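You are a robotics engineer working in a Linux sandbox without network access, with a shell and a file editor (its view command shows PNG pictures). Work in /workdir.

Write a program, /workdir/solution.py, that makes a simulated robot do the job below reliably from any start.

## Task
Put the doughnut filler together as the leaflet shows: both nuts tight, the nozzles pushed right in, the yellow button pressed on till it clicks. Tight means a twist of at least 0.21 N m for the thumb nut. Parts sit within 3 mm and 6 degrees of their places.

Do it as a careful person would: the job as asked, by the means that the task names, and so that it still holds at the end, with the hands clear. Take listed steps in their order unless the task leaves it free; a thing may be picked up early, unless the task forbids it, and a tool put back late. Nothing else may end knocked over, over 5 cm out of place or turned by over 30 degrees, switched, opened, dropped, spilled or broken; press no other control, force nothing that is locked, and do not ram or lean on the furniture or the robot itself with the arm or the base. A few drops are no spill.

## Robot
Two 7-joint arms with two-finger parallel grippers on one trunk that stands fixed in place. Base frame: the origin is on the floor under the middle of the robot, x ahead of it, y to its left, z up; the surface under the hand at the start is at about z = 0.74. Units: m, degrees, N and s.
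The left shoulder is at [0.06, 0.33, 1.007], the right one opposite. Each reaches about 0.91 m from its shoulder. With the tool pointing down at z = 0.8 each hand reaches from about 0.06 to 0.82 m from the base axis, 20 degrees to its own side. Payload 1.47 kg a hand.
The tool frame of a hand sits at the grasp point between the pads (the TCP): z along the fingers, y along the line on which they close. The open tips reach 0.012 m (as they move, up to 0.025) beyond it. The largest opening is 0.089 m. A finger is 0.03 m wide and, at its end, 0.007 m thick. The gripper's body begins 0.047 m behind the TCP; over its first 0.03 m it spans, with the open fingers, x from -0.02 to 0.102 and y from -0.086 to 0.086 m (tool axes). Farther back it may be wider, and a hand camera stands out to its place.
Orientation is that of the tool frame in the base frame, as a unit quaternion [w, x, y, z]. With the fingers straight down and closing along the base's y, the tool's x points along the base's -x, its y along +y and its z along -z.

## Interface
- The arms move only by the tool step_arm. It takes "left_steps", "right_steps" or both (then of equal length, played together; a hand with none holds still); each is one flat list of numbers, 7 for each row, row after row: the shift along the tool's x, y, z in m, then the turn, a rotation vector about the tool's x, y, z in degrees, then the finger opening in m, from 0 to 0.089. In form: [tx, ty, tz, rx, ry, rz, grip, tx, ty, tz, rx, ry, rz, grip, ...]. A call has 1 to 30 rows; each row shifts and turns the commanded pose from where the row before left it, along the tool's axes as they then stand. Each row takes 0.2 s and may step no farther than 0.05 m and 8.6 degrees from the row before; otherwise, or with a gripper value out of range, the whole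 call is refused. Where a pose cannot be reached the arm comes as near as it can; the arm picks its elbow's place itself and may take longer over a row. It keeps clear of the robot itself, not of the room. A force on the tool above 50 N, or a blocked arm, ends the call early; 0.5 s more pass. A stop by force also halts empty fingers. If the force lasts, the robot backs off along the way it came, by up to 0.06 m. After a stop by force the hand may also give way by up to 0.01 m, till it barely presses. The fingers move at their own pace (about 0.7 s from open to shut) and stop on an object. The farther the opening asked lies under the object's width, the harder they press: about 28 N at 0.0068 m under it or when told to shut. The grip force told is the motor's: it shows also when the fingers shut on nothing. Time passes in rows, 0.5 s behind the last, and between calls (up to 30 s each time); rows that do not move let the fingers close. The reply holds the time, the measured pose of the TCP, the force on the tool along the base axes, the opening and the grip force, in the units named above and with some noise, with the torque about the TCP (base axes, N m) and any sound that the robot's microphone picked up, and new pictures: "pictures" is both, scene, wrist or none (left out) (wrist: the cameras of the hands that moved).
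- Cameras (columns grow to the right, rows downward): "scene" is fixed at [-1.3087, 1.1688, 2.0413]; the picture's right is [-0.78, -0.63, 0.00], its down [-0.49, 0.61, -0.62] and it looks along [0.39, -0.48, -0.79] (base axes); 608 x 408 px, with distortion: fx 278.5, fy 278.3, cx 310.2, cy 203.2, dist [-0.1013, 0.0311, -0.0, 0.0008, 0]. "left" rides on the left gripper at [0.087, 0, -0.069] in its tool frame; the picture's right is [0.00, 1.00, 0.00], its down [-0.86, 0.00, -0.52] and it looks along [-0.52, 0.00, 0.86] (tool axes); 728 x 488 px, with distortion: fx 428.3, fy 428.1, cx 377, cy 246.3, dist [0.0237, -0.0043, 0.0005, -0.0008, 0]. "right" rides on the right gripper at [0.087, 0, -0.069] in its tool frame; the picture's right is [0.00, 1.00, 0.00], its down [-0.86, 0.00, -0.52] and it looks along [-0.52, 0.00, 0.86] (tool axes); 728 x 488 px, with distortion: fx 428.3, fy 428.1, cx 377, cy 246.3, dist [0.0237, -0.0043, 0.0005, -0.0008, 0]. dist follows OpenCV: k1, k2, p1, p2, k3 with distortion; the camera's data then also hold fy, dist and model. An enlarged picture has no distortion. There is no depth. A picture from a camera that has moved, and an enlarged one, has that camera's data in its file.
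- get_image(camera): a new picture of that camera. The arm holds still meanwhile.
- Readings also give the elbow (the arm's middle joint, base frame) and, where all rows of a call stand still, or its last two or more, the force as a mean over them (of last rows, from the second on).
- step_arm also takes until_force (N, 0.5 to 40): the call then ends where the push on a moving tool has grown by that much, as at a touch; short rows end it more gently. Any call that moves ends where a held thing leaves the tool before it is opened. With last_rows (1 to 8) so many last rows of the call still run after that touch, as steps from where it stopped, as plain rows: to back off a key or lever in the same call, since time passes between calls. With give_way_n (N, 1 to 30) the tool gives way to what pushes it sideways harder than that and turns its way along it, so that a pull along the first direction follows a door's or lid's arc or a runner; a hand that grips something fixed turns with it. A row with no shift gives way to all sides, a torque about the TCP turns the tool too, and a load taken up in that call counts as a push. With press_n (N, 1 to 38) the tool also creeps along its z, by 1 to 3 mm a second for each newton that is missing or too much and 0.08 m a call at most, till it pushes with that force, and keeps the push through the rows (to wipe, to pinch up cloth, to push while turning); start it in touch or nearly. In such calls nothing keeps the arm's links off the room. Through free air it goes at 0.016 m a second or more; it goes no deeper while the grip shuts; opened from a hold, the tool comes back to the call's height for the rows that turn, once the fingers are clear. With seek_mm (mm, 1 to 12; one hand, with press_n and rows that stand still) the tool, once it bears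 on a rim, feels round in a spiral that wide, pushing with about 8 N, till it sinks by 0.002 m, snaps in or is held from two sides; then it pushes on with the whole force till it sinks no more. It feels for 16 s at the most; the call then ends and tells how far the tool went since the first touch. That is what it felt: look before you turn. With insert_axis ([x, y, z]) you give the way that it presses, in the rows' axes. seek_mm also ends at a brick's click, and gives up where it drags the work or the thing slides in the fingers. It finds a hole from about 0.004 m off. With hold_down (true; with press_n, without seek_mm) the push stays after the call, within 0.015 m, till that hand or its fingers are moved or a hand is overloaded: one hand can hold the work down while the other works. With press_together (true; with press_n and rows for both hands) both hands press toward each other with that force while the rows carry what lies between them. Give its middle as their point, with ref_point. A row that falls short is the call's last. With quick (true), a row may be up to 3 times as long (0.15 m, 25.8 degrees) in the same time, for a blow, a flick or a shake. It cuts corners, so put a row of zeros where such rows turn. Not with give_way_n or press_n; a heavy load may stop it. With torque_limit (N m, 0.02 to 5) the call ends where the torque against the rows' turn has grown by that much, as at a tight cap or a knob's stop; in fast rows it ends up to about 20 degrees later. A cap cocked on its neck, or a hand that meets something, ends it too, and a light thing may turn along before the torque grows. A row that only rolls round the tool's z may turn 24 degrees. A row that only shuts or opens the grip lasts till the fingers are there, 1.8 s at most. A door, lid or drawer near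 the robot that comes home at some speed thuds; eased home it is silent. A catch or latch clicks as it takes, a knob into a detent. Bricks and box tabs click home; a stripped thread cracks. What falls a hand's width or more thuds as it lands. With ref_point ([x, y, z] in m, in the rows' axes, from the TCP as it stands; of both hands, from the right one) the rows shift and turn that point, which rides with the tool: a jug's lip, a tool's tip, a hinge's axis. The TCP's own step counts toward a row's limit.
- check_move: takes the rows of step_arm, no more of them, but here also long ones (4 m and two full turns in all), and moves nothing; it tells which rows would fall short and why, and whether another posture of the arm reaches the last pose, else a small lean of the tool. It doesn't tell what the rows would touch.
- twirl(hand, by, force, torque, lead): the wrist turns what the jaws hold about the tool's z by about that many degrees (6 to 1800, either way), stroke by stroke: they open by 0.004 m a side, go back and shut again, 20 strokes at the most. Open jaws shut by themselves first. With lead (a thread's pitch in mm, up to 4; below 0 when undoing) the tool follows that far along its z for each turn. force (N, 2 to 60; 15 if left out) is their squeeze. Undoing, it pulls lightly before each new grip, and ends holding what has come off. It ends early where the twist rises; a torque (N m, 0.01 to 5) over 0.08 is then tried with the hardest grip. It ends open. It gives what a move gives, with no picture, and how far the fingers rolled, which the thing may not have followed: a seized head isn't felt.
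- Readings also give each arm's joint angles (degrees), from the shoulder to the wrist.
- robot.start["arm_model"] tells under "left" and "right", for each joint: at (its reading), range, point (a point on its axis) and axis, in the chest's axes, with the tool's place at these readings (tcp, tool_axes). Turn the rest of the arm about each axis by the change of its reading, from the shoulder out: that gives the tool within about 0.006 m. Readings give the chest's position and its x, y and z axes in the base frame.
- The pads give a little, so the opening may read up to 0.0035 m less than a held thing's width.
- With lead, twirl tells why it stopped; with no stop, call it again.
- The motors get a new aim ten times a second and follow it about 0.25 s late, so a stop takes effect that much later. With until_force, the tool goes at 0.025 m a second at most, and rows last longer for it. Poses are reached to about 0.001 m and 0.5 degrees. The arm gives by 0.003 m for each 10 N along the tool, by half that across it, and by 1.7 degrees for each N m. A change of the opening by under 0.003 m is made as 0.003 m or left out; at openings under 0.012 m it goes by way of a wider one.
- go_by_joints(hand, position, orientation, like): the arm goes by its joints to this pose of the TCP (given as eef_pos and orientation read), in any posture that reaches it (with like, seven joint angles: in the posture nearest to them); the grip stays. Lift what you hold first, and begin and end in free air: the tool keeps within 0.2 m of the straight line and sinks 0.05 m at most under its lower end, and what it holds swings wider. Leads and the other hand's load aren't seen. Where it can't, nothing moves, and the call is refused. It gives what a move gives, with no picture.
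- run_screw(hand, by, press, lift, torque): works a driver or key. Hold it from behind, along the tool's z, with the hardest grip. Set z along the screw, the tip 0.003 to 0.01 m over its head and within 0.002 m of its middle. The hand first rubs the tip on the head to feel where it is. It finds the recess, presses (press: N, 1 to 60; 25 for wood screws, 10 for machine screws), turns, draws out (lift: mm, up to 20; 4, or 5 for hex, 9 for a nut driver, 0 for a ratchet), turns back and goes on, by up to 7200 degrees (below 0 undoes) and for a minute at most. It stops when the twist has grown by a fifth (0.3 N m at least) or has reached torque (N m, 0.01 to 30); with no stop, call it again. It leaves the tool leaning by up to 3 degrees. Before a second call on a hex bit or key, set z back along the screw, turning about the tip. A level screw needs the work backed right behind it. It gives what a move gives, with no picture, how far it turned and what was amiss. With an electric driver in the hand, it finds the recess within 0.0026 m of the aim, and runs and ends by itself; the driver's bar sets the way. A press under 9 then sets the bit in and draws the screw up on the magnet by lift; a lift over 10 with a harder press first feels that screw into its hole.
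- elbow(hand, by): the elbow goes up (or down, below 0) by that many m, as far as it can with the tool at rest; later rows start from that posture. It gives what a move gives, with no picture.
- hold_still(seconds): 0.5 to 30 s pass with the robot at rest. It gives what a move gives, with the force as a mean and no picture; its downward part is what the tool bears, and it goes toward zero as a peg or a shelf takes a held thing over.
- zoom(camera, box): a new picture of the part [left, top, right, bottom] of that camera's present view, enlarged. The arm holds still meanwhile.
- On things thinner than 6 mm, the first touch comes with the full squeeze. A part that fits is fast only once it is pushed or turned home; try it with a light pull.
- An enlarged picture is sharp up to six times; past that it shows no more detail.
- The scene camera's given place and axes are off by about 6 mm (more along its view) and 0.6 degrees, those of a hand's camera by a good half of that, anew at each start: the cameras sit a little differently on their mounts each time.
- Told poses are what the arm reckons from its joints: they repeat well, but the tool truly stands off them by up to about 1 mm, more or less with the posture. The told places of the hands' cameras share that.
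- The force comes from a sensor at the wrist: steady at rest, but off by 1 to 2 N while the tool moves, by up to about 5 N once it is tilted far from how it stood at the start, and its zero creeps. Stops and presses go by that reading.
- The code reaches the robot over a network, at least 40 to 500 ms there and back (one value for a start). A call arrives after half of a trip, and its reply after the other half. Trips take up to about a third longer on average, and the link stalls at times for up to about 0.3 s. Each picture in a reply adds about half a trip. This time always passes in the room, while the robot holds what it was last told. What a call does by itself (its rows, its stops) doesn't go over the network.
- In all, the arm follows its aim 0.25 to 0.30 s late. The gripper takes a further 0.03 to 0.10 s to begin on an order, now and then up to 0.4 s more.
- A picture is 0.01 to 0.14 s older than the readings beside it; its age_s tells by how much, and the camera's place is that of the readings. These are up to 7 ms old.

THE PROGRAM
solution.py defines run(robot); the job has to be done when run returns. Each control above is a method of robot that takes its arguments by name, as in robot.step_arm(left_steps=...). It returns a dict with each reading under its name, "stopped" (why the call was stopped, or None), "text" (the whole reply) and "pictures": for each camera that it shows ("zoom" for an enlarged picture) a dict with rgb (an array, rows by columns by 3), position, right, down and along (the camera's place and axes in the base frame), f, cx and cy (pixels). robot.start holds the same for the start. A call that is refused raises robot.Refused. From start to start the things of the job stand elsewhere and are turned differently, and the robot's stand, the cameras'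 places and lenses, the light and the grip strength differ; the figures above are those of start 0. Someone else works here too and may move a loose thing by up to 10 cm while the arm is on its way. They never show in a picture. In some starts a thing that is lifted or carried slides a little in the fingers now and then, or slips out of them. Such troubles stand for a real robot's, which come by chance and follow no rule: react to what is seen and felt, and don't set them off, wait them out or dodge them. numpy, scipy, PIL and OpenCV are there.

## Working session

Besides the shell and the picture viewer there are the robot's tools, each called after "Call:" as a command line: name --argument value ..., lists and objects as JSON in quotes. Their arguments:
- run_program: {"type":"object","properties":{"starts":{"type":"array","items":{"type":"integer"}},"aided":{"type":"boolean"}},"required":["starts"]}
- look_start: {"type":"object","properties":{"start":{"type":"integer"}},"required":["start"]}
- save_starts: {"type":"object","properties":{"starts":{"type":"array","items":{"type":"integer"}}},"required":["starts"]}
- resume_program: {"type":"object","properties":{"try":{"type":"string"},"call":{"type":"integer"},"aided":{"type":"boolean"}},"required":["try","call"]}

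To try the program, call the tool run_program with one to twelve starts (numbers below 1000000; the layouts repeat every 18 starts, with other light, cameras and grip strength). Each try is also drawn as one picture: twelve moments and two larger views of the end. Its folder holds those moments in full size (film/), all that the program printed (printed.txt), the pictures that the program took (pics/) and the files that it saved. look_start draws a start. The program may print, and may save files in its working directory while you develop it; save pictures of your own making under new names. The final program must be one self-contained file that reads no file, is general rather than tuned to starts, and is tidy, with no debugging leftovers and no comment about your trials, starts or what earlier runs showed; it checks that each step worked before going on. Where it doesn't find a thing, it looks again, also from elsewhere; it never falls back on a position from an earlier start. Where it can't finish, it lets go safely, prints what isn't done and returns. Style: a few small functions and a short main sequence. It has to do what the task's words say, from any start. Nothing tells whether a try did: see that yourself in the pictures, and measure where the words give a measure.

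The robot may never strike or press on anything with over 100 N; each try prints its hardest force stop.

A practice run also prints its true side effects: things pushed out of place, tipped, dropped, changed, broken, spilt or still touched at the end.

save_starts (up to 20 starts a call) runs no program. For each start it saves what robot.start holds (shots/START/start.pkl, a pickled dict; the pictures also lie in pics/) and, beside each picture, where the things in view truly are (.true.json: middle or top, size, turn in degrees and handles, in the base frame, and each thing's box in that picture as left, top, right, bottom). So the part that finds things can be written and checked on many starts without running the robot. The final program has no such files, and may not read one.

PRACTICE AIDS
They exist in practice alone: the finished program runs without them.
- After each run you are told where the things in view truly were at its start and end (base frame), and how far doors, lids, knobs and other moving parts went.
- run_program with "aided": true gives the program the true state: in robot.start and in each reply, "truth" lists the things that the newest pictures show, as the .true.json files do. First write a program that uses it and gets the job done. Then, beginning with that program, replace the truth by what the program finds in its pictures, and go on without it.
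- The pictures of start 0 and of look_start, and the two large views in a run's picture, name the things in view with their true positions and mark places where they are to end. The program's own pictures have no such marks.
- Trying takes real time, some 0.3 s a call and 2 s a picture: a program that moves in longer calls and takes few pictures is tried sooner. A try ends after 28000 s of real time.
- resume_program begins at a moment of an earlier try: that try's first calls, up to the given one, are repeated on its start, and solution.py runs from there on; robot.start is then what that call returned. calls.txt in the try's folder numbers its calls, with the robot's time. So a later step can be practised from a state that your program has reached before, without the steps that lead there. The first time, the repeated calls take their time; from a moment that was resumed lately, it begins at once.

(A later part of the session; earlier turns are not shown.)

```bash
cd /workdir && cat src/c_vision.py src/d_arm.py
```

```text
# ---------------------------------------------------------------- seeing

FLAT = np.array([4, 4, 0, 0, 0, 3.0])    # how far a fit may move a resting thing: x, y, z and three turns
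LOOSE = np.array([4, 4, 6, 8, 8, 8.0])
ARM_ERROR = np.array([0.4, 0.4, 0.4, 0.04, 0.04, 0.04])
RAY_STEPS = np.array([1.5, 3, 5, 8, 12, 17, 23, 30, 40, 52, 66, 82, 100, 125, 150])
CLUTTER = 0.8
OFFSETS = np.arange(-16, 16.1, 0.25)     # pixels across an edge


class View:
    """An undistorted hand-camera picture.

    `mount` is that camera's correction, shared by its views; `blockers` are point clouds that hide the table.
    """

    def __init__(self, picture, mount, blockers):
        self.K = np.array([[picture["f"], 0, picture["cx"]], [0, picture["fy"], picture["cy"]], [0, 0, 1]])
        self.told, self.mount = pose(*1000 * np.array(picture["position"])), mount
        axes = np.c_[picture["right"], picture["down"], picture["along"]]
        self.told[:3, :3] = Rotation.from_matrix(axes).as_matrix()
        rgb = np.ascontiguousarray(picture["rgb"])
        maps = cv2.initUndistortRectifyMap(self.K, np.array(picture["dist"]), None, self.K, rgb.shape[1::-1], cv2.CV_32F)
        self.rgb = cv2.remap(rgb, *maps, cv2.INTER_CUBIC, borderMode=cv2.BORDER_REPLICATE)
        smooth = cv2.GaussianBlur(self.rgb.astype(np.float32), (0, 0), 0.6)
        self.slopes = [(2 * cv2.Sobel(smooth, cv2.CV_32F, *d)).astype(np.int16) for d in ((1, 0), (0, 1))]
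        self.inside = np.pad(np.ones(np.subtract(rgb.shape[:2], 10), np.uint8), 5)
        hidden = np.zeros_like(self.inside)
        for points in blockers:
            self.cover(hidden, points)
        self.open, self.responses = self.inside * (1 - hidden), {}

    def cover(self, mask, points):
        ahead = points[carry(inv(self.told), points)[:, 2] > 10]
        if len(ahead):
            outline = cv2.convexHull(self.project(ahead).astype(np.int32))
            cv2.fillConvexPoly(mask, outline, 1)
            cv2.polylines(mask, [outline], True, 1, 16)

    def pose(self):
        return self.told @ twisted(self.mount)

    def project(self, points):
        q = carry(inv(self.pose()), points) @ self.K.T
        return q[..., :2] / np.maximum(q[..., 2:], 1)

    def pick(self, image, uv, *channel):
        """The image's values at these pixels; those outside get the border's."""
        u, v = [np.clip(uv[..., i] + 0.5, 0, image.shape[1 - i] - 1).astype(int) for i in (0, 1)]
        return image[(v, u) + channel]

    def outline(self, body, place, others=(), sparse=1, faint=False):
        """The body's edge points that face the camera unhidden, and the edges' normals in the picture."""
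        eye = self.pose()[:3, 3]
        edges = body.edges(sparse * body.spacing, carry(inv(place), eye))
        if faint:
            edges = np.vstack([edges, body.edges(body.spacing)])
        points, tangents = carry(place, edges[:, :3]), edges[:, 3:] @ place[:3, :3].T
        rays = points[:, None] + unit(eye - points)[:, None] * RAY_STEPS[:, None]
        depth = np.min([body.distance(rays, place)] + [o.distance(rays) for o in others if o is not body], axis=0)
        along = self.project(points + 0.1 * tangents) - self.project(points)
        seen = (depth.min(1) > -0.1) & (norm(np.cross(tangents, unit(eye - points)), axis=1) > 0.3)
        return points[seen], unit(along[seen, ::-1] * [-1, 1])

    def ignore(self, bodies, screens):
        """Wipes out the edges of known bodies, and all that the screens cover."""
        known = np.zeros_like(self.open)
        for body in bodies:
            points, normals = self.outline(body, body.pose, bodies, faint=True)
            uv, along = self.project(points), normals[:, ::-1] * [-1, 1] * body.spacing
            cv2.polylines(known, np.int32(np.stack([uv - along, uv + along], 1) + 0.5), False, 1, 4)
        for body in screens:
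            self.cover(known, carry(body.pose, body.hull))
        self.open, self.responses = self.open * (1 - known), {}
        self.slopes = [slope * self.open[..., None] for slope in self.slopes]

    def response(self, spread):
        """For eight directions, one under the other: how clear an edge lies within `spread` pixels, and the mask."""
        if spread not in self.responses:
            gx, gy = np.float32(self.slopes) / 16
            angle = np.arctan2(2 * (gx * gy).sum(2), (gx * gx - gy * gy).sum(2)) / 2
            strength = np.clip(np.sqrt((gx * gx + gy * gy).sum(2)) / 14 - 0.2, 0, 1)
            disc = cv2.getStructuringElement(cv2.MORPH_ELLIPSE, (2 * spread + 1,) * 2)
            layers = [cv2.dilate(strength * (np.abs(np.cos(angle - k * np.pi / 8)) > 0.96), disc) for k in range(8)]
            layers = [np.dstack([layer - CLUTTER * cv2.blur(layer, (61, 61)), np.ones_like(layer)]) for layer in layers]
            self.responses[spread] = np.vstack(np.int8(100 * np.array(layers)) * np.int8(self.open[..., None]))
        return self.responses[spread]

    def evidence(self, body, place, poses, blur):
        """For each of these poses near `place`: how many outline points lie near edges, and how many there are.

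        Points out of sight count only in part.
        """
        points, normals = self.outline(body, place, sparse=2)
        if not len(points):
            return np.zeros((len(poses), 2))
        spread = int(np.clip(blur * self.K[0, 0] / norm((self.pose() - place)[:3, 3]), 1, 6))
        local = inv(place) @ np.c_[points, np.ones(len(points))].T
        u, v, depth = (np.float32(self.K @ inv(self.pose())[:3] @ poses) @ np.float32(local)).transpose(1, 0, 2)
        layer = np.float32(np.round(np.arctan2(normals[:, 1], normals[:, 0]) * 8 / np.pi) % 8 * len(self.open))
        found = cv2.remap(self.response(spread).view(np.uint8), u / depth,
                          np.clip(v / depth, 0, len(self.open) - 1) + layer, cv2.INTER_NEAREST).view(np.int8)
        return np.c_[found[..., 0].sum(1), 0.7 * found[..., 1].sum(1) + 30 * len(points)] / 100

    def probe(self, body, others, held=False):
        """For each edge point in sight: its place, how its picture moves with it, and the edges at OFFSETS."""
        points, normals = self.outline(body, body.pose, others)
        seen = self.pick(self.inside if held else self.open, self.project(points)) > 0
        points, normals = points[seen], normals[seen]
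        if not len(points):
            return points, points, np.zeros((0, len(OFFSETS)))
        uv, tangents = self.project(points), normals[:, ::-1] * [-1, 1]
        probes = uv[:, None] + normals[:, None] * OFFSETS[:, None]
        slope = np.stack([sum(cv2.remap(g, (probes + k * tangents[:, None]).astype(np.float32), None, cv2.INTER_CUBIC)
                              for k in (-1.5, 0, 1.5)) / 48 for g in self.slopes], -1)
        across, along = [norm(np.einsum("nscd,nd->nsc", slope, d), axis=2) for d in (normals, tangents)]
        strength = np.maximum(across - 1.5 * along, 0) * (across >= maximum_filter1d(across, 5))
        strength[:, [0, -1]] = 0
        motion = np.stack([((self.project(points + 0.1 * e) - uv) * normals).sum(1) for e in np.eye(3)], 1) / 0.1
        return points, motion, strength ** 2 / (strength ** 2 + 25)


def jacobian(frame, points, motion):
    """How edge points move in the picture as they are shifted and turned in this frame."""
    motion = motion @ frame[:3, :3]
    return np.c_[motion, np.radians(np.cross(carry(inv(frame), points), motion))]


def move(body, frame, delta):
    body.pose = frame @ twisted(delta) @ inv(frame) @ body.pose


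def best_guess(J, edges, slack):
    """Tries many parameters within about `slack` of zero for those that put most points on edges."""
    random, best = np.random.default_rng(0), np.zeros((1, len(slack)))
    for pixels, blur in ((7, 1.8), (2, 1.2), (0.7, 0.8)):
        spread = np.linalg.cholesky(inv(J.T @ J / len(J) / pixels ** 2 * len(slack) / 2 + np.diag(slack ** -2.0)))
        tries = best[:, None] + random.normal(size=(len(best), 3000 // len(best), len(slack))) @ spread.T
        tries = np.vstack([best, *tries])
        gaps = np.arange(-12, 13) / 4
        worth = np.max([np.roll(edges, int(4 * g), 1) * np.exp(-0.5 * (g / blur) ** 2) for g in gaps], axis=0)
        worth[:, [0, -1]] = 0
        at = np.clip((tries @ J.T - OFFSETS[0]) * 4 + 0.5, 0, len(OFFSETS) - 1).astype(int)
        score = worth[np.arange(len(J)), at].mean(1) - 0.004 * ((tries / slack) ** 2).sum(1)
        best = tries[np.argsort(-score)[:12]]
    return best[0]


def refine(J, edges, step, so_far, slack, reaches=(1.2, 1.0, 0.8, 0.7, 0.7)):
    """Least squares on the nearest edges; returns the step and how well each point then lies on an edge."""
    for reach in reaches:
        worth = edges * np.exp(-0.5 * ((OFFSETS - (J @ step)[:, None]) / reach) ** 2)
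        weighted = J.T * worth.max(1)
        step = np.linalg.solve(weighted @ J + np.diag(slack ** -2.0),
                               weighted @ OFFSETS[worth.argmax(1)] - so_far / slack ** 2)
    return step, worth.max(1)


def fit(bodies, views, slack=FLAT, others=(), frame=None, held=False, least=8):
    """Moves the bodies as one onto the pictures' edges.

    Returns how well they fit, from 0 to 1, or NaN if fewer than `least` of their edge points are in sight.
    """
    frame = pose(*bodies[0].centre()) if frame is None else frame
    slack, total = np.maximum(slack, 1e-3), np.zeros(6)
    for first in (True, False):
        found = [view.probe(body, [*bodies, *others], held) for view in views for body in bodies]
        points, motion, edges = map(np.concatenate, zip(*found))
        if len(points) < (least if first else 1):
            return np.nan
        J, some = jacobian(frame, points, motion), slice(None, None, 1 + len(points) // 500)
        step = best_guess(J[some], edges[some], slack) if first else np.zeros(6)
        step, worth = refine(J, edges, step, total, slack)
        total += step
        for body in bodies:
            move(body, frame, step)
    return worth.sum() / (len(worth) + 5)


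def calibrate(bodies, views):
    """Finds one camera's mount, and the resting bodies' places, from where each view alone puts each body."""
    slack = np.r_[3, 3, 5, 0.3, 0.3, 0.3, np.tile(2 * FLAT, len(bodies)), np.tile(ARM_ERROR, len(views))] + 1e-3
    rows, misses = [], []
    for (i, body), (j, view) in itertools.product(enumerate(bodies, 1), enumerate(views, 1 + len(bodies))):
        points, motion, edges = view.probe(body, bodies)
        if len(points) < 100:
            continue
        own, free = jacobian(pose(*body.centre()), points, motion), np.array([6, 6, 6, 0.3, 0.3, 1.0])
        step, worth = refine(own, edges, best_guess(own, edges, free), 0, free)
        if worth.mean() > 0.35:
            J = np.zeros((len(points), len(slack)))
            J[:, :6] = J[:, 6 * j:6 * j + 6] = -jacobian(view.pose(), points, motion)
            J[:, 6 * i:6 * i + 6] = own
            rows.append(J * np.sqrt(worth)[:, None])
            misses.append(own @ step * np.sqrt(worth))
    if len(rows) < 3:
        raise Setback("a hand camera could not be calibrated")
    J, so_far = np.vstack(rows), np.r_[views[0].mount, np.zeros(len(slack) - 6)]
    step = np.linalg.solve(J.T @ J + np.diag(slack ** -2.0), J.T @ np.concatenate(misses) - so_far / slack ** 2)
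    views[0].mount += step[:6]
    for body, delta in zip(bodies, step[6:].reshape(-1, 6)):
        move(body, pose(*body.centre()), delta)


def likeness(body, views, place, poses, blur):
    """How well the body's outline lies on edges, to within `blur` mm, at each of these poses near `place`."""
    on_edges, count = sum(view.evidence(body, place, poses, blur) for view in views).T
    return on_edges / (count + 15)


def scan(body, views, places, span, step, ground=None):
    """Slides the body over a grid round each place, resting on the relief `ground` if there is one.

    Returns (likeness, pose) for the best few spots of each place, best first.
    """
    ticks = np.arange(-span, span + 0.1, step)
    ranked = []
    for place in places:
        poses = np.tile(place, (len(ticks) ** 2, 1, 1))
        poses[:, :2, 3] += list(itertools.product(ticks, ticks))
        if ground is not None:
            feet = carry(place, body.hull[::1 + len(body.hull) // 60]) + (poses - place)[:, None, :3, 3]
            poses[:, 2, 3] += (ground[tuple(cell(feet).T[::-1])].T - feet[..., 2]).max(1)
        scores = likeness(body, views, place, poses, step / 2)
        peaks = np.flatnonzero(scores == cv2.dilate(scores.reshape(len(ticks), -1), np.ones((5, 5))).ravel())
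        ranked += [(scores[i], poses[i]) for i in peaks[np.argsort(-scores[peaks])[:5]]]
    return sorted(ranked, key=lambda item: -item[0])


def climb(body, views, place):
    """Jiggles a rough pose in all six ways toward a better likeness; returns both."""
    random = np.random.default_rng(0)
    for blur in (3.5, 3.5, 2.5, 1.5, 1.5):
        steps = random.normal(size=(1000, 6)) * random.random((1000, 1)) * blur * np.repeat([2, 120 / max(body.radius, 25)], 3)
        turns = Rotation.from_rotvec(steps[:, 3:], degrees=True).as_matrix()
        poses = np.tile(place, (len(steps), 1, 1))
        poses[:, :3, :3] = turns @ place[:3, :3]
        poses[:, :3, 3] += steps[:, :3] + (place - poses)[:, :3, :3] @ body.middle
        sunk = TABLE - (poses[:, 2, :3] @ body.hull.T).min(1) - poses[:, 2, 3]
        scores = likeness(body, views, place, poses, blur) - 0.03 * np.maximum(sunk - 1, 0)
        place = poses[scores.argmax()]
    return scores.max(), place


def hues(rgb):
    """Hue in degrees from -60 to 300, or NaN where the colour is pale or dark."""
    hsv = cv2.cvtColor(rgb.reshape(1, -1, 3).astype(np.float32), cv2.COLOR_RGB2HSV)[0]
    return np.where((hsv[:, 1] > 0.2) & (hsv[:, 2] > 35), (hsv[:, 0] + 60) % 360 - 60, np.nan)


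def blueness(rgb):
    red, green, blue = np.log(rgb).T
    return np.minimum(blue - red, 2 * (blue - green))


def blue_boards(views):
    """Rough poses of the two blue drying boards, the left one first."""
    x, y = np.mgrid[150:1050:5, -900:1000:5]
    points = np.c_[x.ravel(), y.ravel(), np.full(x.size, TABLE + BOARD_TOP)]
    votes = np.zeros(x.size)
    for view in views:
        cast = np.median(np.vstack([other.rgb[other.open > 0][::50] for other in views if other.mount is view.mount]), axis=0)
        uv = view.project(points)
        colour = view.pick(cv2.blur(view.rgb, (3, 3)), uv) + 8.0
        votes += view.pick(view.open, uv) * np.where((blueness(colour) > ABS) & (blueness(colour / (cast + 8)) > THR), 1, -0.5)
    blue = cv2.morphologyEx((votes > 0).reshape(x.shape).astype(np.uint8), cv2.MORPH_OPEN, np.ones((2, 2)))
    blue = cv2.morphologyEx(blue, cv2.MORPH_CLOSE, np.ones((11, 11)))
    matches = []
    for yaw in range(0, 180, 3):
        a, b, _ = np.abs(np.mgrid[-250:251:5, -250:251:5, :1].reshape(3, -1).T @ pose(yaw=yaw)[:3, :3]).T
        edge = np.maximum(a - 125, b - 165).reshape(101, 101)
        overlap = cv2.filter2D(np.float32(blue), -1, np.select([edge < 0, edge < 30], [1, -0.5]), borderType=0)
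        matches += [(overlap.flat[i], yaw, i) for i in np.flatnonzero(overlap == cv2.dilate(overlap, np.ones((41, 41))))
                    if overlap.flat[i] > 1500]
    boards = []
    for _, yaw, i in sorted(matches, reverse=True):
        if all(norm(points[i, :2] - board[:2, 3]) > 240 for board in boards):
            boards.append(pose(*points[i, :2], TABLE, yaw))
    MM.append([int(m[0]) for m in sorted(matches, reverse=True) if any(norm(points[m[2],:2]-b[:2,3])<1 and abs(desc(b)[3]-m[1])<1 for b in boards)])
    return sorted(boards[:2], key=lambda T: -T[1, 3])


# ---------------------------------------------------------------- the arms

CAMERA = pose(87, 0, -69, pitch=-31.1) @ pose(yaw=90)
WIDE = 89.0
JOINT_RANGES = np.array([[-140, 140], [-80, 118], [-175, 175], [38, 181], [-175, 175], [-95, 178], [-175, 175.0]])
UPPER_ARM, FOREARM, WRIST = np.array([[52.5, 0, 293], [-77.5, 0, 342.5], [-76, 0, 247]])


def about(axis, angles):
    return Rotation.from_rotvec(np.outer(angles, np.eye(3)[axis])).as_matrix()


def posture(side, T):
    """The easiest joint angles for this tool pose and their strain (inf if out of reach); side is +1 for left."""
    q7 = np.radians(np.arange(-174, 175, 2.0)).repeat(2)
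    R6 = T[:3, :3] @ np.diag([-1, -1, 1]) @ about(2, -q7)
    d6 = (T[:3, 3] - shoulder(side)) @ R6 - WRIST
    with np.errstate(invalid="ignore"):
        cosine = ((d6 ** 2).sum(1) - UPPER_ARM @ UPPER_ARM - FOREARM @ FOREARM) / 2 / norm(UPPER_ARM) / norm(FOREARM)
        q4 = np.arccos(cosine) + np.arctan2(*UPPER_ARM[::2]) - np.arctan2(*FOREARM[::2])
        d4 = about(1, -np.nan_to_num(q4)) @ UPPER_ARM + FOREARM
        swing = np.arccos(d4[:, 2] / np.hypot(d6[:, 0], d6[:, 2]))
    q6 = np.arctan2(-d6[:, 0], d6[:, 2]) + np.resize([1, -1], len(q7)) * swing
    solved = np.isfinite(q4 + q6)
    if not solved.any():
        return None, np.inf
    q4, q6, q7, d4, d6, R6 = (a[solved] for a in (q4, q6, q7, d4, d6, R6))
    d5 = np.einsum("nij,nj->ni", about(1, q6), d6)
    q5 = np.arctan2(-d5[:, 1] * d4[:, 0], d5[:, 0] * d4[:, 0])
    R3 = R6 @ about(1, -q6) @ about(2, -q5) @ about(1, -q4)
    q = np.c_[np.arctan2(R3[:, 1, 2], R3[:, 0, 2]), np.arccos(np.clip(R3[:, 2, 2], -1, 1)),
              np.arctan2(R3[:, 2, 1], -R3[:, 2, 0]), q4, q5, q6, q7]
    q = np.degrees(q) * np.resize([-side, 1], 7)
    q = np.vstack([q, q * [1, -1, 1, 1, 1, 1, 1] + [180, 0, 180, 0, 0, 0, 0]])
    middle = JOINT_RANGES.mean(1)
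    q = (q - middle + 180) % 360 - 180 + middle
    room = np.minimum(q - JOINT_RANGES[:, 0], JOINT_RANGES[:, 1] - q)
    strain = (q[:, 2] / 60) ** 2 + (q[:, 4] / 60) ** 2 + (np.maximum(0, 20 - room) ** 2).sum(1) / 200
    strain[(room.min(1) < 0) | (strain > 4)] = np.inf
    return q[strain.argmin()], strain.min()


def shoulder(side):
    return np.array([60, 330 * side, 1007.0])


class Arm:
    def __init__(self, robot, hand):
        self.robot, self.hand, self.side = robot, hand, 1 if hand == "left" else -1
        self.mount, self.opening = np.zeros(6), WIDE
        self.load, self.hold = None, None       # the held part and its pose in the tool frame
        self.seen = None                        # that pose as the camera alone makes it out
        self.origin = None                      # where the held part was taken from
        self.heard = ""                         # the sounds since this was last cleared
        self.read(robot.start)
        self.aim = self.pose                    # the commanded pose

    def read(self, reply):
        self.reply, self.width = reply, 1000 * reply[self.hand + "_width"]
        self.force = np.array(reply[self.hand + "_ft_force"])
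        self.pose = pose(*1000 * np.array(reply[self.hand + "_eef_pos"]))
        self.pose[:3, :3] = Rotation.from_quat(np.roll(reply[self.hand + "_orientation"], -1)).as_matrix()
        if self.load:
            self.load.pose = self.pose @ self.hold

    def call(self, control, aim=None, **arguments):
        """Works a control that is meant to end at `aim`; returns why it stopped early, if it did."""
        try:
            self.read(getattr(self.robot, control)(**arguments))
        except self.robot.Refused as refusal:
            raise Setback(f"{control} was refused: {refusal}") from None
        self.aim = self.pose if aim is None or self.reply["stopped"] or self.off(aim) > 8 else aim
        self.heard += "".join(line for line in self.reply["text"].splitlines() if line.startswith("heard"))
        if self.load and (not self.grips(self.load) or "left the tool" in (self.reply["stopped"] or "")):
            part, self.load = self.load, None
            raise Setback(f"the {part.name} slipped out of the fingers")
        return self.reply["stopped"]

    def grips(self, part):
        return self.width > max(0.8, part.width - 5)

    def play(self, rows, aim=None, **options):
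        """Plays rows of (shift, turn) at the present opening."""
        steps = [float(v) for row in rows for v in (*np.divide(row[:3], 1000), *row[3:], self.opening / 1000)]
        return self.call("step_arm", aim, **{self.hand + "_steps": steps}, **options)

    def follow(self, poses, **options):
        for first in range(0, len(poses), 30):
            leg = poses[first:first + 30]
            rows = [np.r_[(B - A)[:3, 3] @ A[:3, :3], turn_between(A, B)] for A, B in zip([self.aim, *leg], leg)]
            if self.play(rows, leg[-1], **options) or self.off(leg[-1]) > 8:
                break
        return self.reply["stopped"]

    def path(self, T, pace, roll=0.0):
        """Poses on the straight way to T, `pace` mm apart; so much of the turn is made by rolling the wrist."""
        unrolled = T @ pose(yaw=-roll)
        rows = max(norm((T - self.aim)[:3, 3]) / pace, (norm(turn_between(self.aim, unrolled)) + abs(roll)) / 7)
        return [between(self.aim, unrolled, s) @ pose(yaw=s * roll) for s in np.linspace(0, 1, int(rows + 2))[1:]]

    def feel(self, T, pace, force):
        """Moves toward T till something pushes back with this force."""
        return self.follow(self.path(T, pace), until_force=force)

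    def go(self, T, pace=35.0):
        """Glides through free air and makes sure of getting there."""
        stopped = self.follow(self.path(T, pace))
        for _ in range(3):
            if not stopped and self.off(T) > 2:
                note("  go: off by %.1f" % self.off(T))  #DEV
                self.aim = self.pose
                stopped = self.follow(self.path(T, 10))
        if stopped or self.off(T) > 8:
            raise Setback(f"the {self.hand} hand did not arrive ({stopped or 'out of reach'})")

    def off(self, T):
        return max(norm((T - self.pose)[:3, 3]), norm(turn_between(self.pose, T)))

    def swing(self, T):
        """Goes by the joints; for use between poses high over the table."""
        joints, strain = posture(self.side, T)
        if strain == np.inf:
            raise Setback(f"the {self.hand} hand cannot reach that far")
        orientation = np.roll(Rotation.from_matrix(T[:3, :3]).as_quat(), 1)
        if self.call("go_by_joints", T, hand=self.hand, position=(T[:3, 3] / 1000).tolist(),
                     orientation=orientation.tolist(), like=joints.tolist()):
            raise Setback(f"the {self.hand} arm was stopped: {self.reply['stopped']}")

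    def grip(self, opening):
        self.opening = float(np.clip(opening, 0, WIDE))
        self.play(np.zeros((1, 6)), self.aim)

    def look(self):
        self.play(np.zeros((1, 6)), self.aim, pictures="wrist")
        picture = self.reply["pictures"][self.hand]
        blockers = [carry(self.pose, cloud) for cloud in gripper(round(self.width)).clouds[:8]]
        if self.load:
            blockers.append(carry(self.load.pose, self.load.hull))
        return View(picture, self.mount, blockers)

    def outward(self, point):
        """The bearing of a point from this arm's shoulder."""
        dx, dy, _ = point - shoulder(self.side)
        return np.degrees(np.arctan2(dy, dx))

    def viewpoint(self, target, turn, height):
        """A tool pose, at least `height` up, whose camera looks at the target from about overhead."""
        for lean, tilt in itertools.product(range(0, 60, 8), (15, 30)):
            T = pose(*target, self.outward(target), -lean) @ pose(yaw=turn, pitch=tilt) @ DOWN
            sight = (T @ CAMERA)[:3, 2]
            T = shifted(T, -T[:3, :3] @ CAMERA[:3, 3])
            T = shifted(T, sight * (height - T[2, 3]) / sight[2])
            if sight[2] < -0.6 and posture(self.side, T)[1] < 1.5:
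                return T
        return None
```

```bash
cd /workdir && cat src/e_survey.py src/f_plan.py
```

```text
# ---------------------------------------------------------------- the worktop

SWING_MARGIN, CARRY_MARGIN = 65, 14
DOUBTFUL, LIKELY, SURE = 0.33, 0.52, 0.68       # how credible a match in the pictures is
LEANS = [(0, 0), (14, 0), (-14, 0), (28, 0), (-28, 0), (0, 22), (0, -22)]   # how a long part may lie across something


class Bench:
    """The two arms and what is known of the things in front of them."""

    def __init__(self, robot):
        self.arms = [Arm(robot, "left"), Arm(robot, "right")]
        self.parts = make_parts()
        self.boards = make_boards()
        self.machine = [self.parts["base"]]
        self.found = set()                      # what has been searched for and found during this step
        self.keep_out = [Body([Cone(85, TABLE, 85, 1100)], pose(*shoulder(arm.side)[:2])) for arm in self.arms]

    def things(self, *without):
        return [b for b in (*self.parts.values(), *self.boards) if b.pose is not None and b not in without]

    def ceiling(self, *without):
        return max(body.top() for body in self.things(*without)) if self.things() else TABLE + 150

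    def above(self, T, load, hold, margin):
        """T raised till the hand and its load are this much higher than everything on the table."""
        lowest = carry(T, gripper(0).hull)[:, 2].min()
        if load:
            lowest = min(lowest, carry(T @ hold, load.hull)[:, 2].min())
        return shifted(T, [0, 0, max(0, self.ceiling(load) + margin - lowest)])

    def aloft(self, arm, T, load=None, hold=None, margin=SWING_MARGIN):
        """The pose above T, drawn in toward the shoulder as far as needed; None if out of reach."""
        T = self.above(T, load, hold, margin)
        inward = unit((shoulder(arm.side) - T[:3, 3]) * [1, 1, 0])
        for distance in range(0, 200, 25):
            if posture(arm.side, shifted(T, inward * distance))[1] < 3:
                return shifted(T, inward * distance)
        return None

    def rise(self, arm):
        high = self.aloft(arm, arm.aim, arm.load, arm.hold)
        if high is not None and high[2, 3] > arm.aim[2, 3] + 5:
            arm.go(high, 20 if arm.load else 35)

    def park(self, arm):
        spot = pose(290, 500 * arm.side, 1110, 90 * arm.side) @ DOWN
        if arm.off(spot) > 10:
            self.rise(arm)
            arm.swing(spot)

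    def swing_over(self, arm, T):
        """Brings the tool high over T by way of the free air, with the other arm out of the way."""
        self.park(self.arms[arm is self.arms[0]])
        self.rise(arm)
        high = self.aloft(arm, T, arm.load, arm.hold)
        if high is None:
            raise Setback(f"the {arm.hand} hand cannot get over that place")
        if arm.off(high) > 3:
            arm.swing(high)

    def low_way(self, arm, T):
        """Poses on the straight way to over T that keep the hand and its load just clear of what lies below."""
        ground = relief([(body, body.pose) for body in self.things(arm.load) + self.keep_out])
        ground = np.maximum(cv2.dilate(ground, np.ones((7, 7))), TABLE + BOARD_TOP) + CARRY_MARGIN
        roll = arm.side * (arm.reply[arm.hand + "_joint angles"][6] - posture(arm.side, T)[0][6])
        poses, hand = [arm.aim] + arm.path(T, 18, roll), gripper(arm.load.width)
        needs = [U[2, 3] + (ground + relief([(hand, U), (arm.load, U @ arm.hold)], -1)).max() for U in poses]
        rows = np.arange(len(poses))
        heights = np.max([need - 25 * np.maximum(abs(rows - row) - 1, 0) for row, need in enumerate(needs)], axis=0)
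        heights = np.max([heights, arm.aim[2, 3] - 25 * rows, T[2, 3] - 25 * rows[::-1]], axis=0)
        return [shifted(U, (height - U[2, 3]) * UP) for U, height in zip(poses, heights)]

    def carry_over(self, arm, T):
        """Carries the load over T, slowly and low down; by the joints only where that way is out of reach."""
        self.park(self.arms[arm is self.arms[0]])
        if posture(arm.side, T)[1] < np.inf:
            poses = self.low_way(arm, T)
            if all(posture(arm.side, U)[1] < np.inf for U in poses):
                arm.go(poses[0], 15)
                if DROP(arm, poses): return  #DEV
                arm.follow(poses[1:])
                note("  carried", np.array([U[2, 3] - TABLE for U in poses]).round()[::3], "off %.1f" % arm.off(poses[-1]), odd(arm), np.array(arm.reply[arm.hand + "_joint angles"]))  #DEV
                if arm.off(poses[-1]) < 8:
                    return
        note("  carry by joints")  #DEV
        self.swing_over(arm, T)

    def travel(self, arm, T):
        self.swing_over(arm, T)
        arm.go(T)

    def look_at(self, arm, target, turns, height=1050):
        """Pictures of a spot with the hand turned these ways; ways out of reach are left out."""
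        views = []
        for turn in turns:
            T = arm.viewpoint(np.array(target, float), turn * arm.side, max(height, self.ceiling() + 95))
            if T is not None:
                self.swing_over(arm, T)
                views.append(arm.look())
        return views


def survey(bench):
    """Finds the boards and the base, calibrates the hand cameras on them, and notes the parts' rests."""
    views, boards = {arm: [] for arm in bench.arms}, []
    for x in (540, 720):
        for arm, y in itertools.product(bench.arms, (60, 330, 600)):
            views[arm] += bench.look_at(arm, (x, y * arm.side, TABLE), [-60], 1110)
        boards = blue_boards(sum(views.values(), []))
        if len(boards) == 2:
            break
    else:
        raise Setback("the drying boards were not found")
    for arm, board in list(zip(bench.arms, boards))[::-1]:
        views[arm] += bench.look_at(arm, board[:3, 3], (-135, -50, 50, 135))
    read_survey(bench, views)


def laden_board(bench, board, rests):
    """A board with its parts on their rests, as one body."""
    solids = board.solids[:1]
    for name, rest in rests.items():
        for solid in map(copy.copy, bench.parts[name].solids):
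            solid.at = rest @ solid.at
            solids.append(solid)
    return Body(solids, spacing=6)


def read_survey(bench, views):
    laden = [laden_board(bench, *pair) for pair in zip(bench.boards, RESTS)]
    roughs = blue_boards(sum(views.values(), []))
    for arm, rough in zip(bench.arms, roughs):
        places = [rough @ pose(yaw=half + turn) for half in (0, 180) for turn in (-6, -3, 0, 3, 6)]
        options = [(*scan(body, views[arm][-4:], places, 30, 10)[0], body) for body in laden if body.pose is None]
        _, place, body = max(options, key=lambda option: option[0])
        body.pose = scan(body, views[arm][-4:], [place @ pose(yaw=turn) for turn in range(-2, 3)], 9, 3)[0][1]
        calibrate([body], views[arm])
    base, middle = bench.parts["base"], pose(*(laden[0].pose + laden[1].pose)[:3, 3] / 2)
    best = clearest(sum(views.values(), []), middle[:3, 3], 3)
    base.pose = scan(base, best, [middle @ pose(yaw=yaw) for yaw in range(0, 360, 5)], 160, 8)[0][1]
    fit([base], best)
    for arm in bench.arms:
        calibrate(laden, views[arm])
    for board, body, rests in zip(bench.boards, laden, RESTS):
        board.pose = body.pose
        for name, rest in rests.items():
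            bench.parts[name].pose = body.pose @ rest
    leaflet = laden[0].pose @ pose(20, 200, roll=-25)
    bench.keep_out.append(Body([Box(600, 10, z, z + 31) for z in range(0, 310, 31)], leaflet))


def clearest(views, point, count):
    """The views that show most of the table round a point."""
    around = point + np.array([(x, y, 20) for x in range(-120, 121, 30) for y in range(-120, 121, 30)])
    return sorted(views, key=lambda view: -view.pick(view.open, view.project(around)).mean())[:count]


def lies(part, spot, tilt, step, lean=np.eye(4)):
    """The poses in which a part can rest on a level spot with this tilt, `step` degrees apart."""
    rest = lean @ pose(roll=tilt)
    turns = [0] if part.ways > 2 and abs(rest[2, 2]) > 0.999 else range(0, 360, step)
    rest = shifted(rest, -np.r_[carry(rest, part.middle)[:2], carry(rest, part.hull)[:, 2].min()])
    return [pose(*spot, turn) @ rest for turn in turns]


def laid_flat(part, ground):
    """The part's pose on the level ground below it, if it lies nearly like that; else None."""
    under = ground[tuple(cell(carry(part.pose, part.hull)).T[::-1])]
    spot = np.r_[part.centre()[:2], under[np.abs(under - carry(part.pose, part.hull)[:, 2].min()).argmin()]]
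    places = [place for tilt in part.tilts for place in lies(part, spot, tilt, 2)]
    axes = slice(2, 3) if part.ways > 2 else slice(0, 3)
    best = min(places, key=lambda place: norm((place - part.pose)[:3, axes]))
    near = norm((best - part.pose)[:3, axes]) < 0.15 and norm(carry(best, part.middle) - part.centre()) < 10
    return best if near else None


def has_its_hue(part, views):
    """Whether the pictures show the part's colour where it is taken to be."""
    inner = carry(part.pose, part.middle + 0.8 * (part.hull - part.middle))
    seen = np.concatenate([hues(view.pick(view.rgb, view.project(inner))) for view in views])
    return part.hue is None or np.mean(np.abs(seen - part.hue) < 20) > 0.2


def settle(part, place, views, others, ground):
    """Fits a part from a rough pose; returns how credible the outcome is, from 0 to about 1, and the pose."""
    def credit(slack):
        quality = np.nan_to_num(fit([part], views, slack, others))
        FEAT.append((quality, likeness(part, views, part.pose, part.pose[None], 1.5)[0], clearance(part, part.pose, others), slack[2] == 0, has_its_hue(part, views), part.pose))  #DEV
        return (quality + likeness(part, views, part.pose, part.pose[None], 1.5)[0]) / 2 * has_its_hue(part, views)

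    part.pose = place
    fit([part], views, LOOSE / 2, others)
    found = [(credit(LOOSE / 4) * (clearance(part, part.pose, others) < 4), part.pose)]
    part.pose = laid_flat(part, ground)
    if part.pose is not None:
        found.append((credit(FLAT / 2) + 0.1, part.pose))
    return max(found, key=lambda item: item[0])


def pick_out(bench, part, views, spot):
    """Searches the pictures for a part round a spot; returns the best match's credibility and pose."""
    last, others = part.pose, bench.things(part, *(bench.machine if part in bench.machine else ()))
    ground = np.maximum(relief([(body, body.pose) for body in others]), TABLE)
    ground = cv2.morphologyEx(ground, cv2.MORPH_OPEN, np.ones((4, 4)))
    seats = [seat_of(bench, step) for step in STEPS if step.part == part.name]
    rests = [board.pose @ rests[part.name] for board, rests in zip(bench.boards, RESTS) if part.name in rests]
    found = [settle(part, place, views, others, ground) for place in [last, *seats, *rests]]
    note("  find known", part.name, [v.index for v in views], np.array([f[0] for f in found]))  #DEV
    FEAT.append(None)  #DEV
    if max(credit for credit, _ in found) < SURE:
        for view in views:
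            view.ignore(others, bench.keep_out[2:])
        leans = LEANS if 40 < part.radius < 120 else LEANS[:1]
        places = [place for tilt, lean in itertools.product(part.tilts, leans)
                  for place in lies(part, spot, tilt, 8 if part.radius > 60 else 12, pose(0, 0, 0, 0, *lean))]
        guesses = scan(part, views, places, 140, 7 if part.radius < 60 else 10, ground)
        guesses = sorted((climb(part, views, place) for place in spread_out(part, guesses, 30)), key=lambda item: -item[0])
        for place in spread_out(part, guesses, 6):
            credit, settled = settle(part, place, views, others, ground)
            found.append((credit + np.clip(0.04 * (2 + clearance(part, settled, others)), -0.2, 0), settled))
            note("  find", "%.2f %.2f" % ([s for s, p in guesses if p is place][0], found[-1][0]), carry(settled, part.middle), desc(settled)[3:], "%.1f" % clearance(part, settled, others))  #DEV
    part.pose = last
    return max(found, key=lambda item: item[0])


def spread_out(part, ranked, count):
    """The first poses of a ranked list, with no more than a sixth of them at any one spot."""
    chosen = []
    for _, place in ranked:
        if sum(norm((carry(place, part.middle) - carry(other, part.middle))[:2]) < 15 for other in chosen) <= count // 6:
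            chosen.append(place)
        if len(chosen) == count:
            break
    return chosen


def search_spot(bench, part, spot, turns):
    spot = np.r_[spot[:2], TABLE + BOARD_TOP]
    arm = min(bench.arms, key=lambda arm: norm(shoulder(arm.side) - spot))
    if not arm.load:
        arm.grip(WIDE)
    views = bench.look_at(arm, spot, turns, 1000)
    FINDS.append(dict(part=part.name, views=[v.index for v in views], spot=spot, last=part.pose))  #DEV
    return pick_out(bench, part, views, spot) if views else (0, part.pose)


def find(bench, part):
    """Looks for a part round the spot where it was last, and then all over the table."""
    last, matches = part.pose, []
    spots = [carry(board.pose, np.array([x, y, 0])) for board in bench.boards for x in (-110, 110) for y in (-100, 100)]
    spots += [bench.parts["base"].centre() + [x, 0, 0] for x in (-150, 0, 150)]
    for spot in [part.centre()] + sorted(spots, key=lambda spot: norm(spot - part.centre())):
        part.pose = last
        credit, part.pose = search_spot(bench, part, spot, (-90, 0, 90))
        if credit > DOUBTFUL and (credit < LIKELY or norm((part.centre() - spot)[:2]) > 70):
            credit, part.pose = search_spot(bench, part, part.centre(), (-135, -45, 45, 135))
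        note("  FIND", part.name, "%.2f" % credit, "round", spot[:2], "at", part.centre(), desc(part.pose)[3:])  #DEV
        matches.append((credit, part.pose))
        if credit > LIKELY - 0.02 * len(matches):
            break
    credit, part.pose = max(matches, key=lambda match: match[0])
    if credit < DOUBTFUL:
        part.pose = last
        raise Setback(f"the {part.name} was not found")
    bench.found.add(part)
    for rider in bench.machine[1:] if part is bench.machine[0] else ():
        rider.pose = part.pose @ inv(last) @ rider.pose


# ---------------------------------------------------------------- planning

HOVER = 50.0            # how far the empty hand stands back along its fingers
Plan = collections.namedtuple("Plan", "cost arm grasp target")


def opening_for(part):
    return max(part.width + (8 if part.name.startswith("nozzle") else 14), 26)


def sweeps_clear(body, hold, poses, others):
    """Whether a body that rides on the tool touches nothing on the straight ways between these poses."""
    for A, B in zip(poses, poses[1:]):
        for share in np.linspace(0, 1, 2 + int(norm((B - A)[:3, 3]) / 30)):
            if clearance(body, between(A, B, share) @ hold, others) < 0.4:
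                return False
    return True


def stop_is_clear(bench, arm, part, grasp, place, away):
    """Whether the hand gets to a part at this place empty, and off with it by `away` and upward."""
    T, hold, others = place @ grasp, inv(grasp), bench.things(part) + bench.keep_out
    back, off, opened, shut = T @ pose(z=-HOVER), shifted(T, away), gripper(opening_for(part)), gripper(part.width)
    if not (sweeps_clear(shut, np.eye(4), [T, off], others) and sweeps_clear(opened, np.eye(4), [T, back], others)):
        return False
    empty, laden = bench.aloft(arm, back), bench.aloft(arm, off, part, hold, CARRY_MARGIN)
    return (empty is not None and laden is not None and sweeps_clear(opened, np.eye(4), [back, empty], others)
            and sweeps_clear(shut, np.eye(4), [off, laden], others) and sweeps_clear(part, hold, [off, laden], others))


def best_stop(bench, arm, part, grasp, places, away):
    """The least strain with which the hand can have the part at one of these places, and the tool's pose there."""
    options = []
    for way in [way for place in places for way in part.alike(place)]:
        T = way @ grasp
        possible = T[2, 2] < 0.05 and carry(T, gripper(part.width).hull)[:, 2].min() > TABLE
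        strain = posture(arm.side, T)[1] if possible else np.inf
        if strain < np.inf:
            strain = max(strain, *(posture(arm.side, U)[1] for U in (T @ pose(z=-HOVER), shifted(T, away))))
            options.append((strain + 3 * (1 + T[2, 2]), way))
    for strain, way in sorted(options, key=lambda option: option[0]):
        if strain < np.inf and stop_is_clear(bench, arm, part, grasp, way, away):
            return strain, way @ grasp
    return np.inf, None


def plan_move(bench, part, targets, away=30 * UP, upright=False, lift=30 * UP):
    """The easiest hand and grasp to take the part to a target, coming in from `away`; None if there is none."""
    best = Plan(np.inf, None, None, None)
    for (cost, grasp), arm in itertools.product(part.grasps, bench.arms):
        if cost < best.cost and not (upright and norm(grasp[:2, 2:]) > 0.01):
            taking, source = best_stop(bench, arm, part, grasp, [part.pose], lift)
            if cost + taking < best.cost:
                giving, target = best_stop(bench, arm, part, grasp, targets, away)
                if cost + taking + giving < best.cost:
                    best = Plan(cost + taking + giving, arm, inv(part.pose) @ source, target @ inv(source) @ part.pose)
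    return best if best.arm else None


def seat_of(bench, step):
    return bench.parts[step.host].pose @ step.seat


def approach_of(bench, step):
    return seat_of(bench, step)[:3, 2] * (step.travel + 20)


def misfit(bench, step):
    """How far a part is off its seat: sideways, short of it along its axis, and turned."""
    part = bench.parts[step.part]
    seat = nearest_way(part, seat_of(bench, step))
    shift, turn = (inv(seat) @ part.pose)[:3, 3], turn_between(seat, part.pose)
    return norm(shift[:2]), shift[2], norm(turn[:2] if part.ways > 2 else turn)


def nearest_way(part, place):
    return min(part.alike(place), key=lambda way: norm(turn_between(way, part.pose)))


def plan_step(bench, step):
    target = seat_of(bench, step) @ pose(z=step.left)
    return plan_move(bench, bench.parts[step.part], [target], approach_of(bench, step))


def plan_hold(bench, step):
    """A hold on a part that is entered on its seat; for a nut, one that can turn it."""
    part, away = bench.parts[step.part], approach_of(bench, step)
    return plan_move(bench, part, [part.pose], away, part.name.startswith("nut"), away)


def plan_relay(bench, step):
    """A move to a free rest on a board, from where the part can be fitted or at least lies better."""
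    part = bench.parts[step.part]
    start, others = part.pose, bench.things(part)
    now = np.degrees(np.arccos(np.clip(start[2, 2], -1, 1)))
    spots = [(board.pose @ rest)[:3, 3] + UP for board, rests in zip(bench.boards, RESTS)
             for rest in rests.values() if rest[2, 3] == BOARD_TOP]
    spots.sort(key=lambda spot: norm(spot - seat_of(bench, step)[:3, 3]))
    for tilt, spot in itertools.product([tilt for tilt in part.tilts if tilt < now + 20], spots):
        places = [place for place in lies(part, spot, tilt, 45) if clearance(part, place, others) > 0.5]
        plan = plan_move(bench, part, places) if places else None
        if plan:
            part.pose = plan.target
            helps = tilt < now - 45 or plan_step(bench, step)
            part.pose = start
            if helps:
                return plan
    raise Setback(f"no hand can bring the {part.name} to its place")


def steps_out_of_reach(bench, place):
    """How many of the steps up to the nuts no hand could do with the base at this place."""
    known, count = {part: part.pose for part in bench.parts.values()}, 0
    bench.parts["base"].pose = place
    for step in STEPS[:8]:
        count += plan_step(bench, step) is None
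        bench.parts[step.part].pose = seat_of(bench, step)
        count += step.part.startswith("nut") and plan_hold(bench, step) is None
    for part, old in known.items():
        part.pose = old
    return count
```

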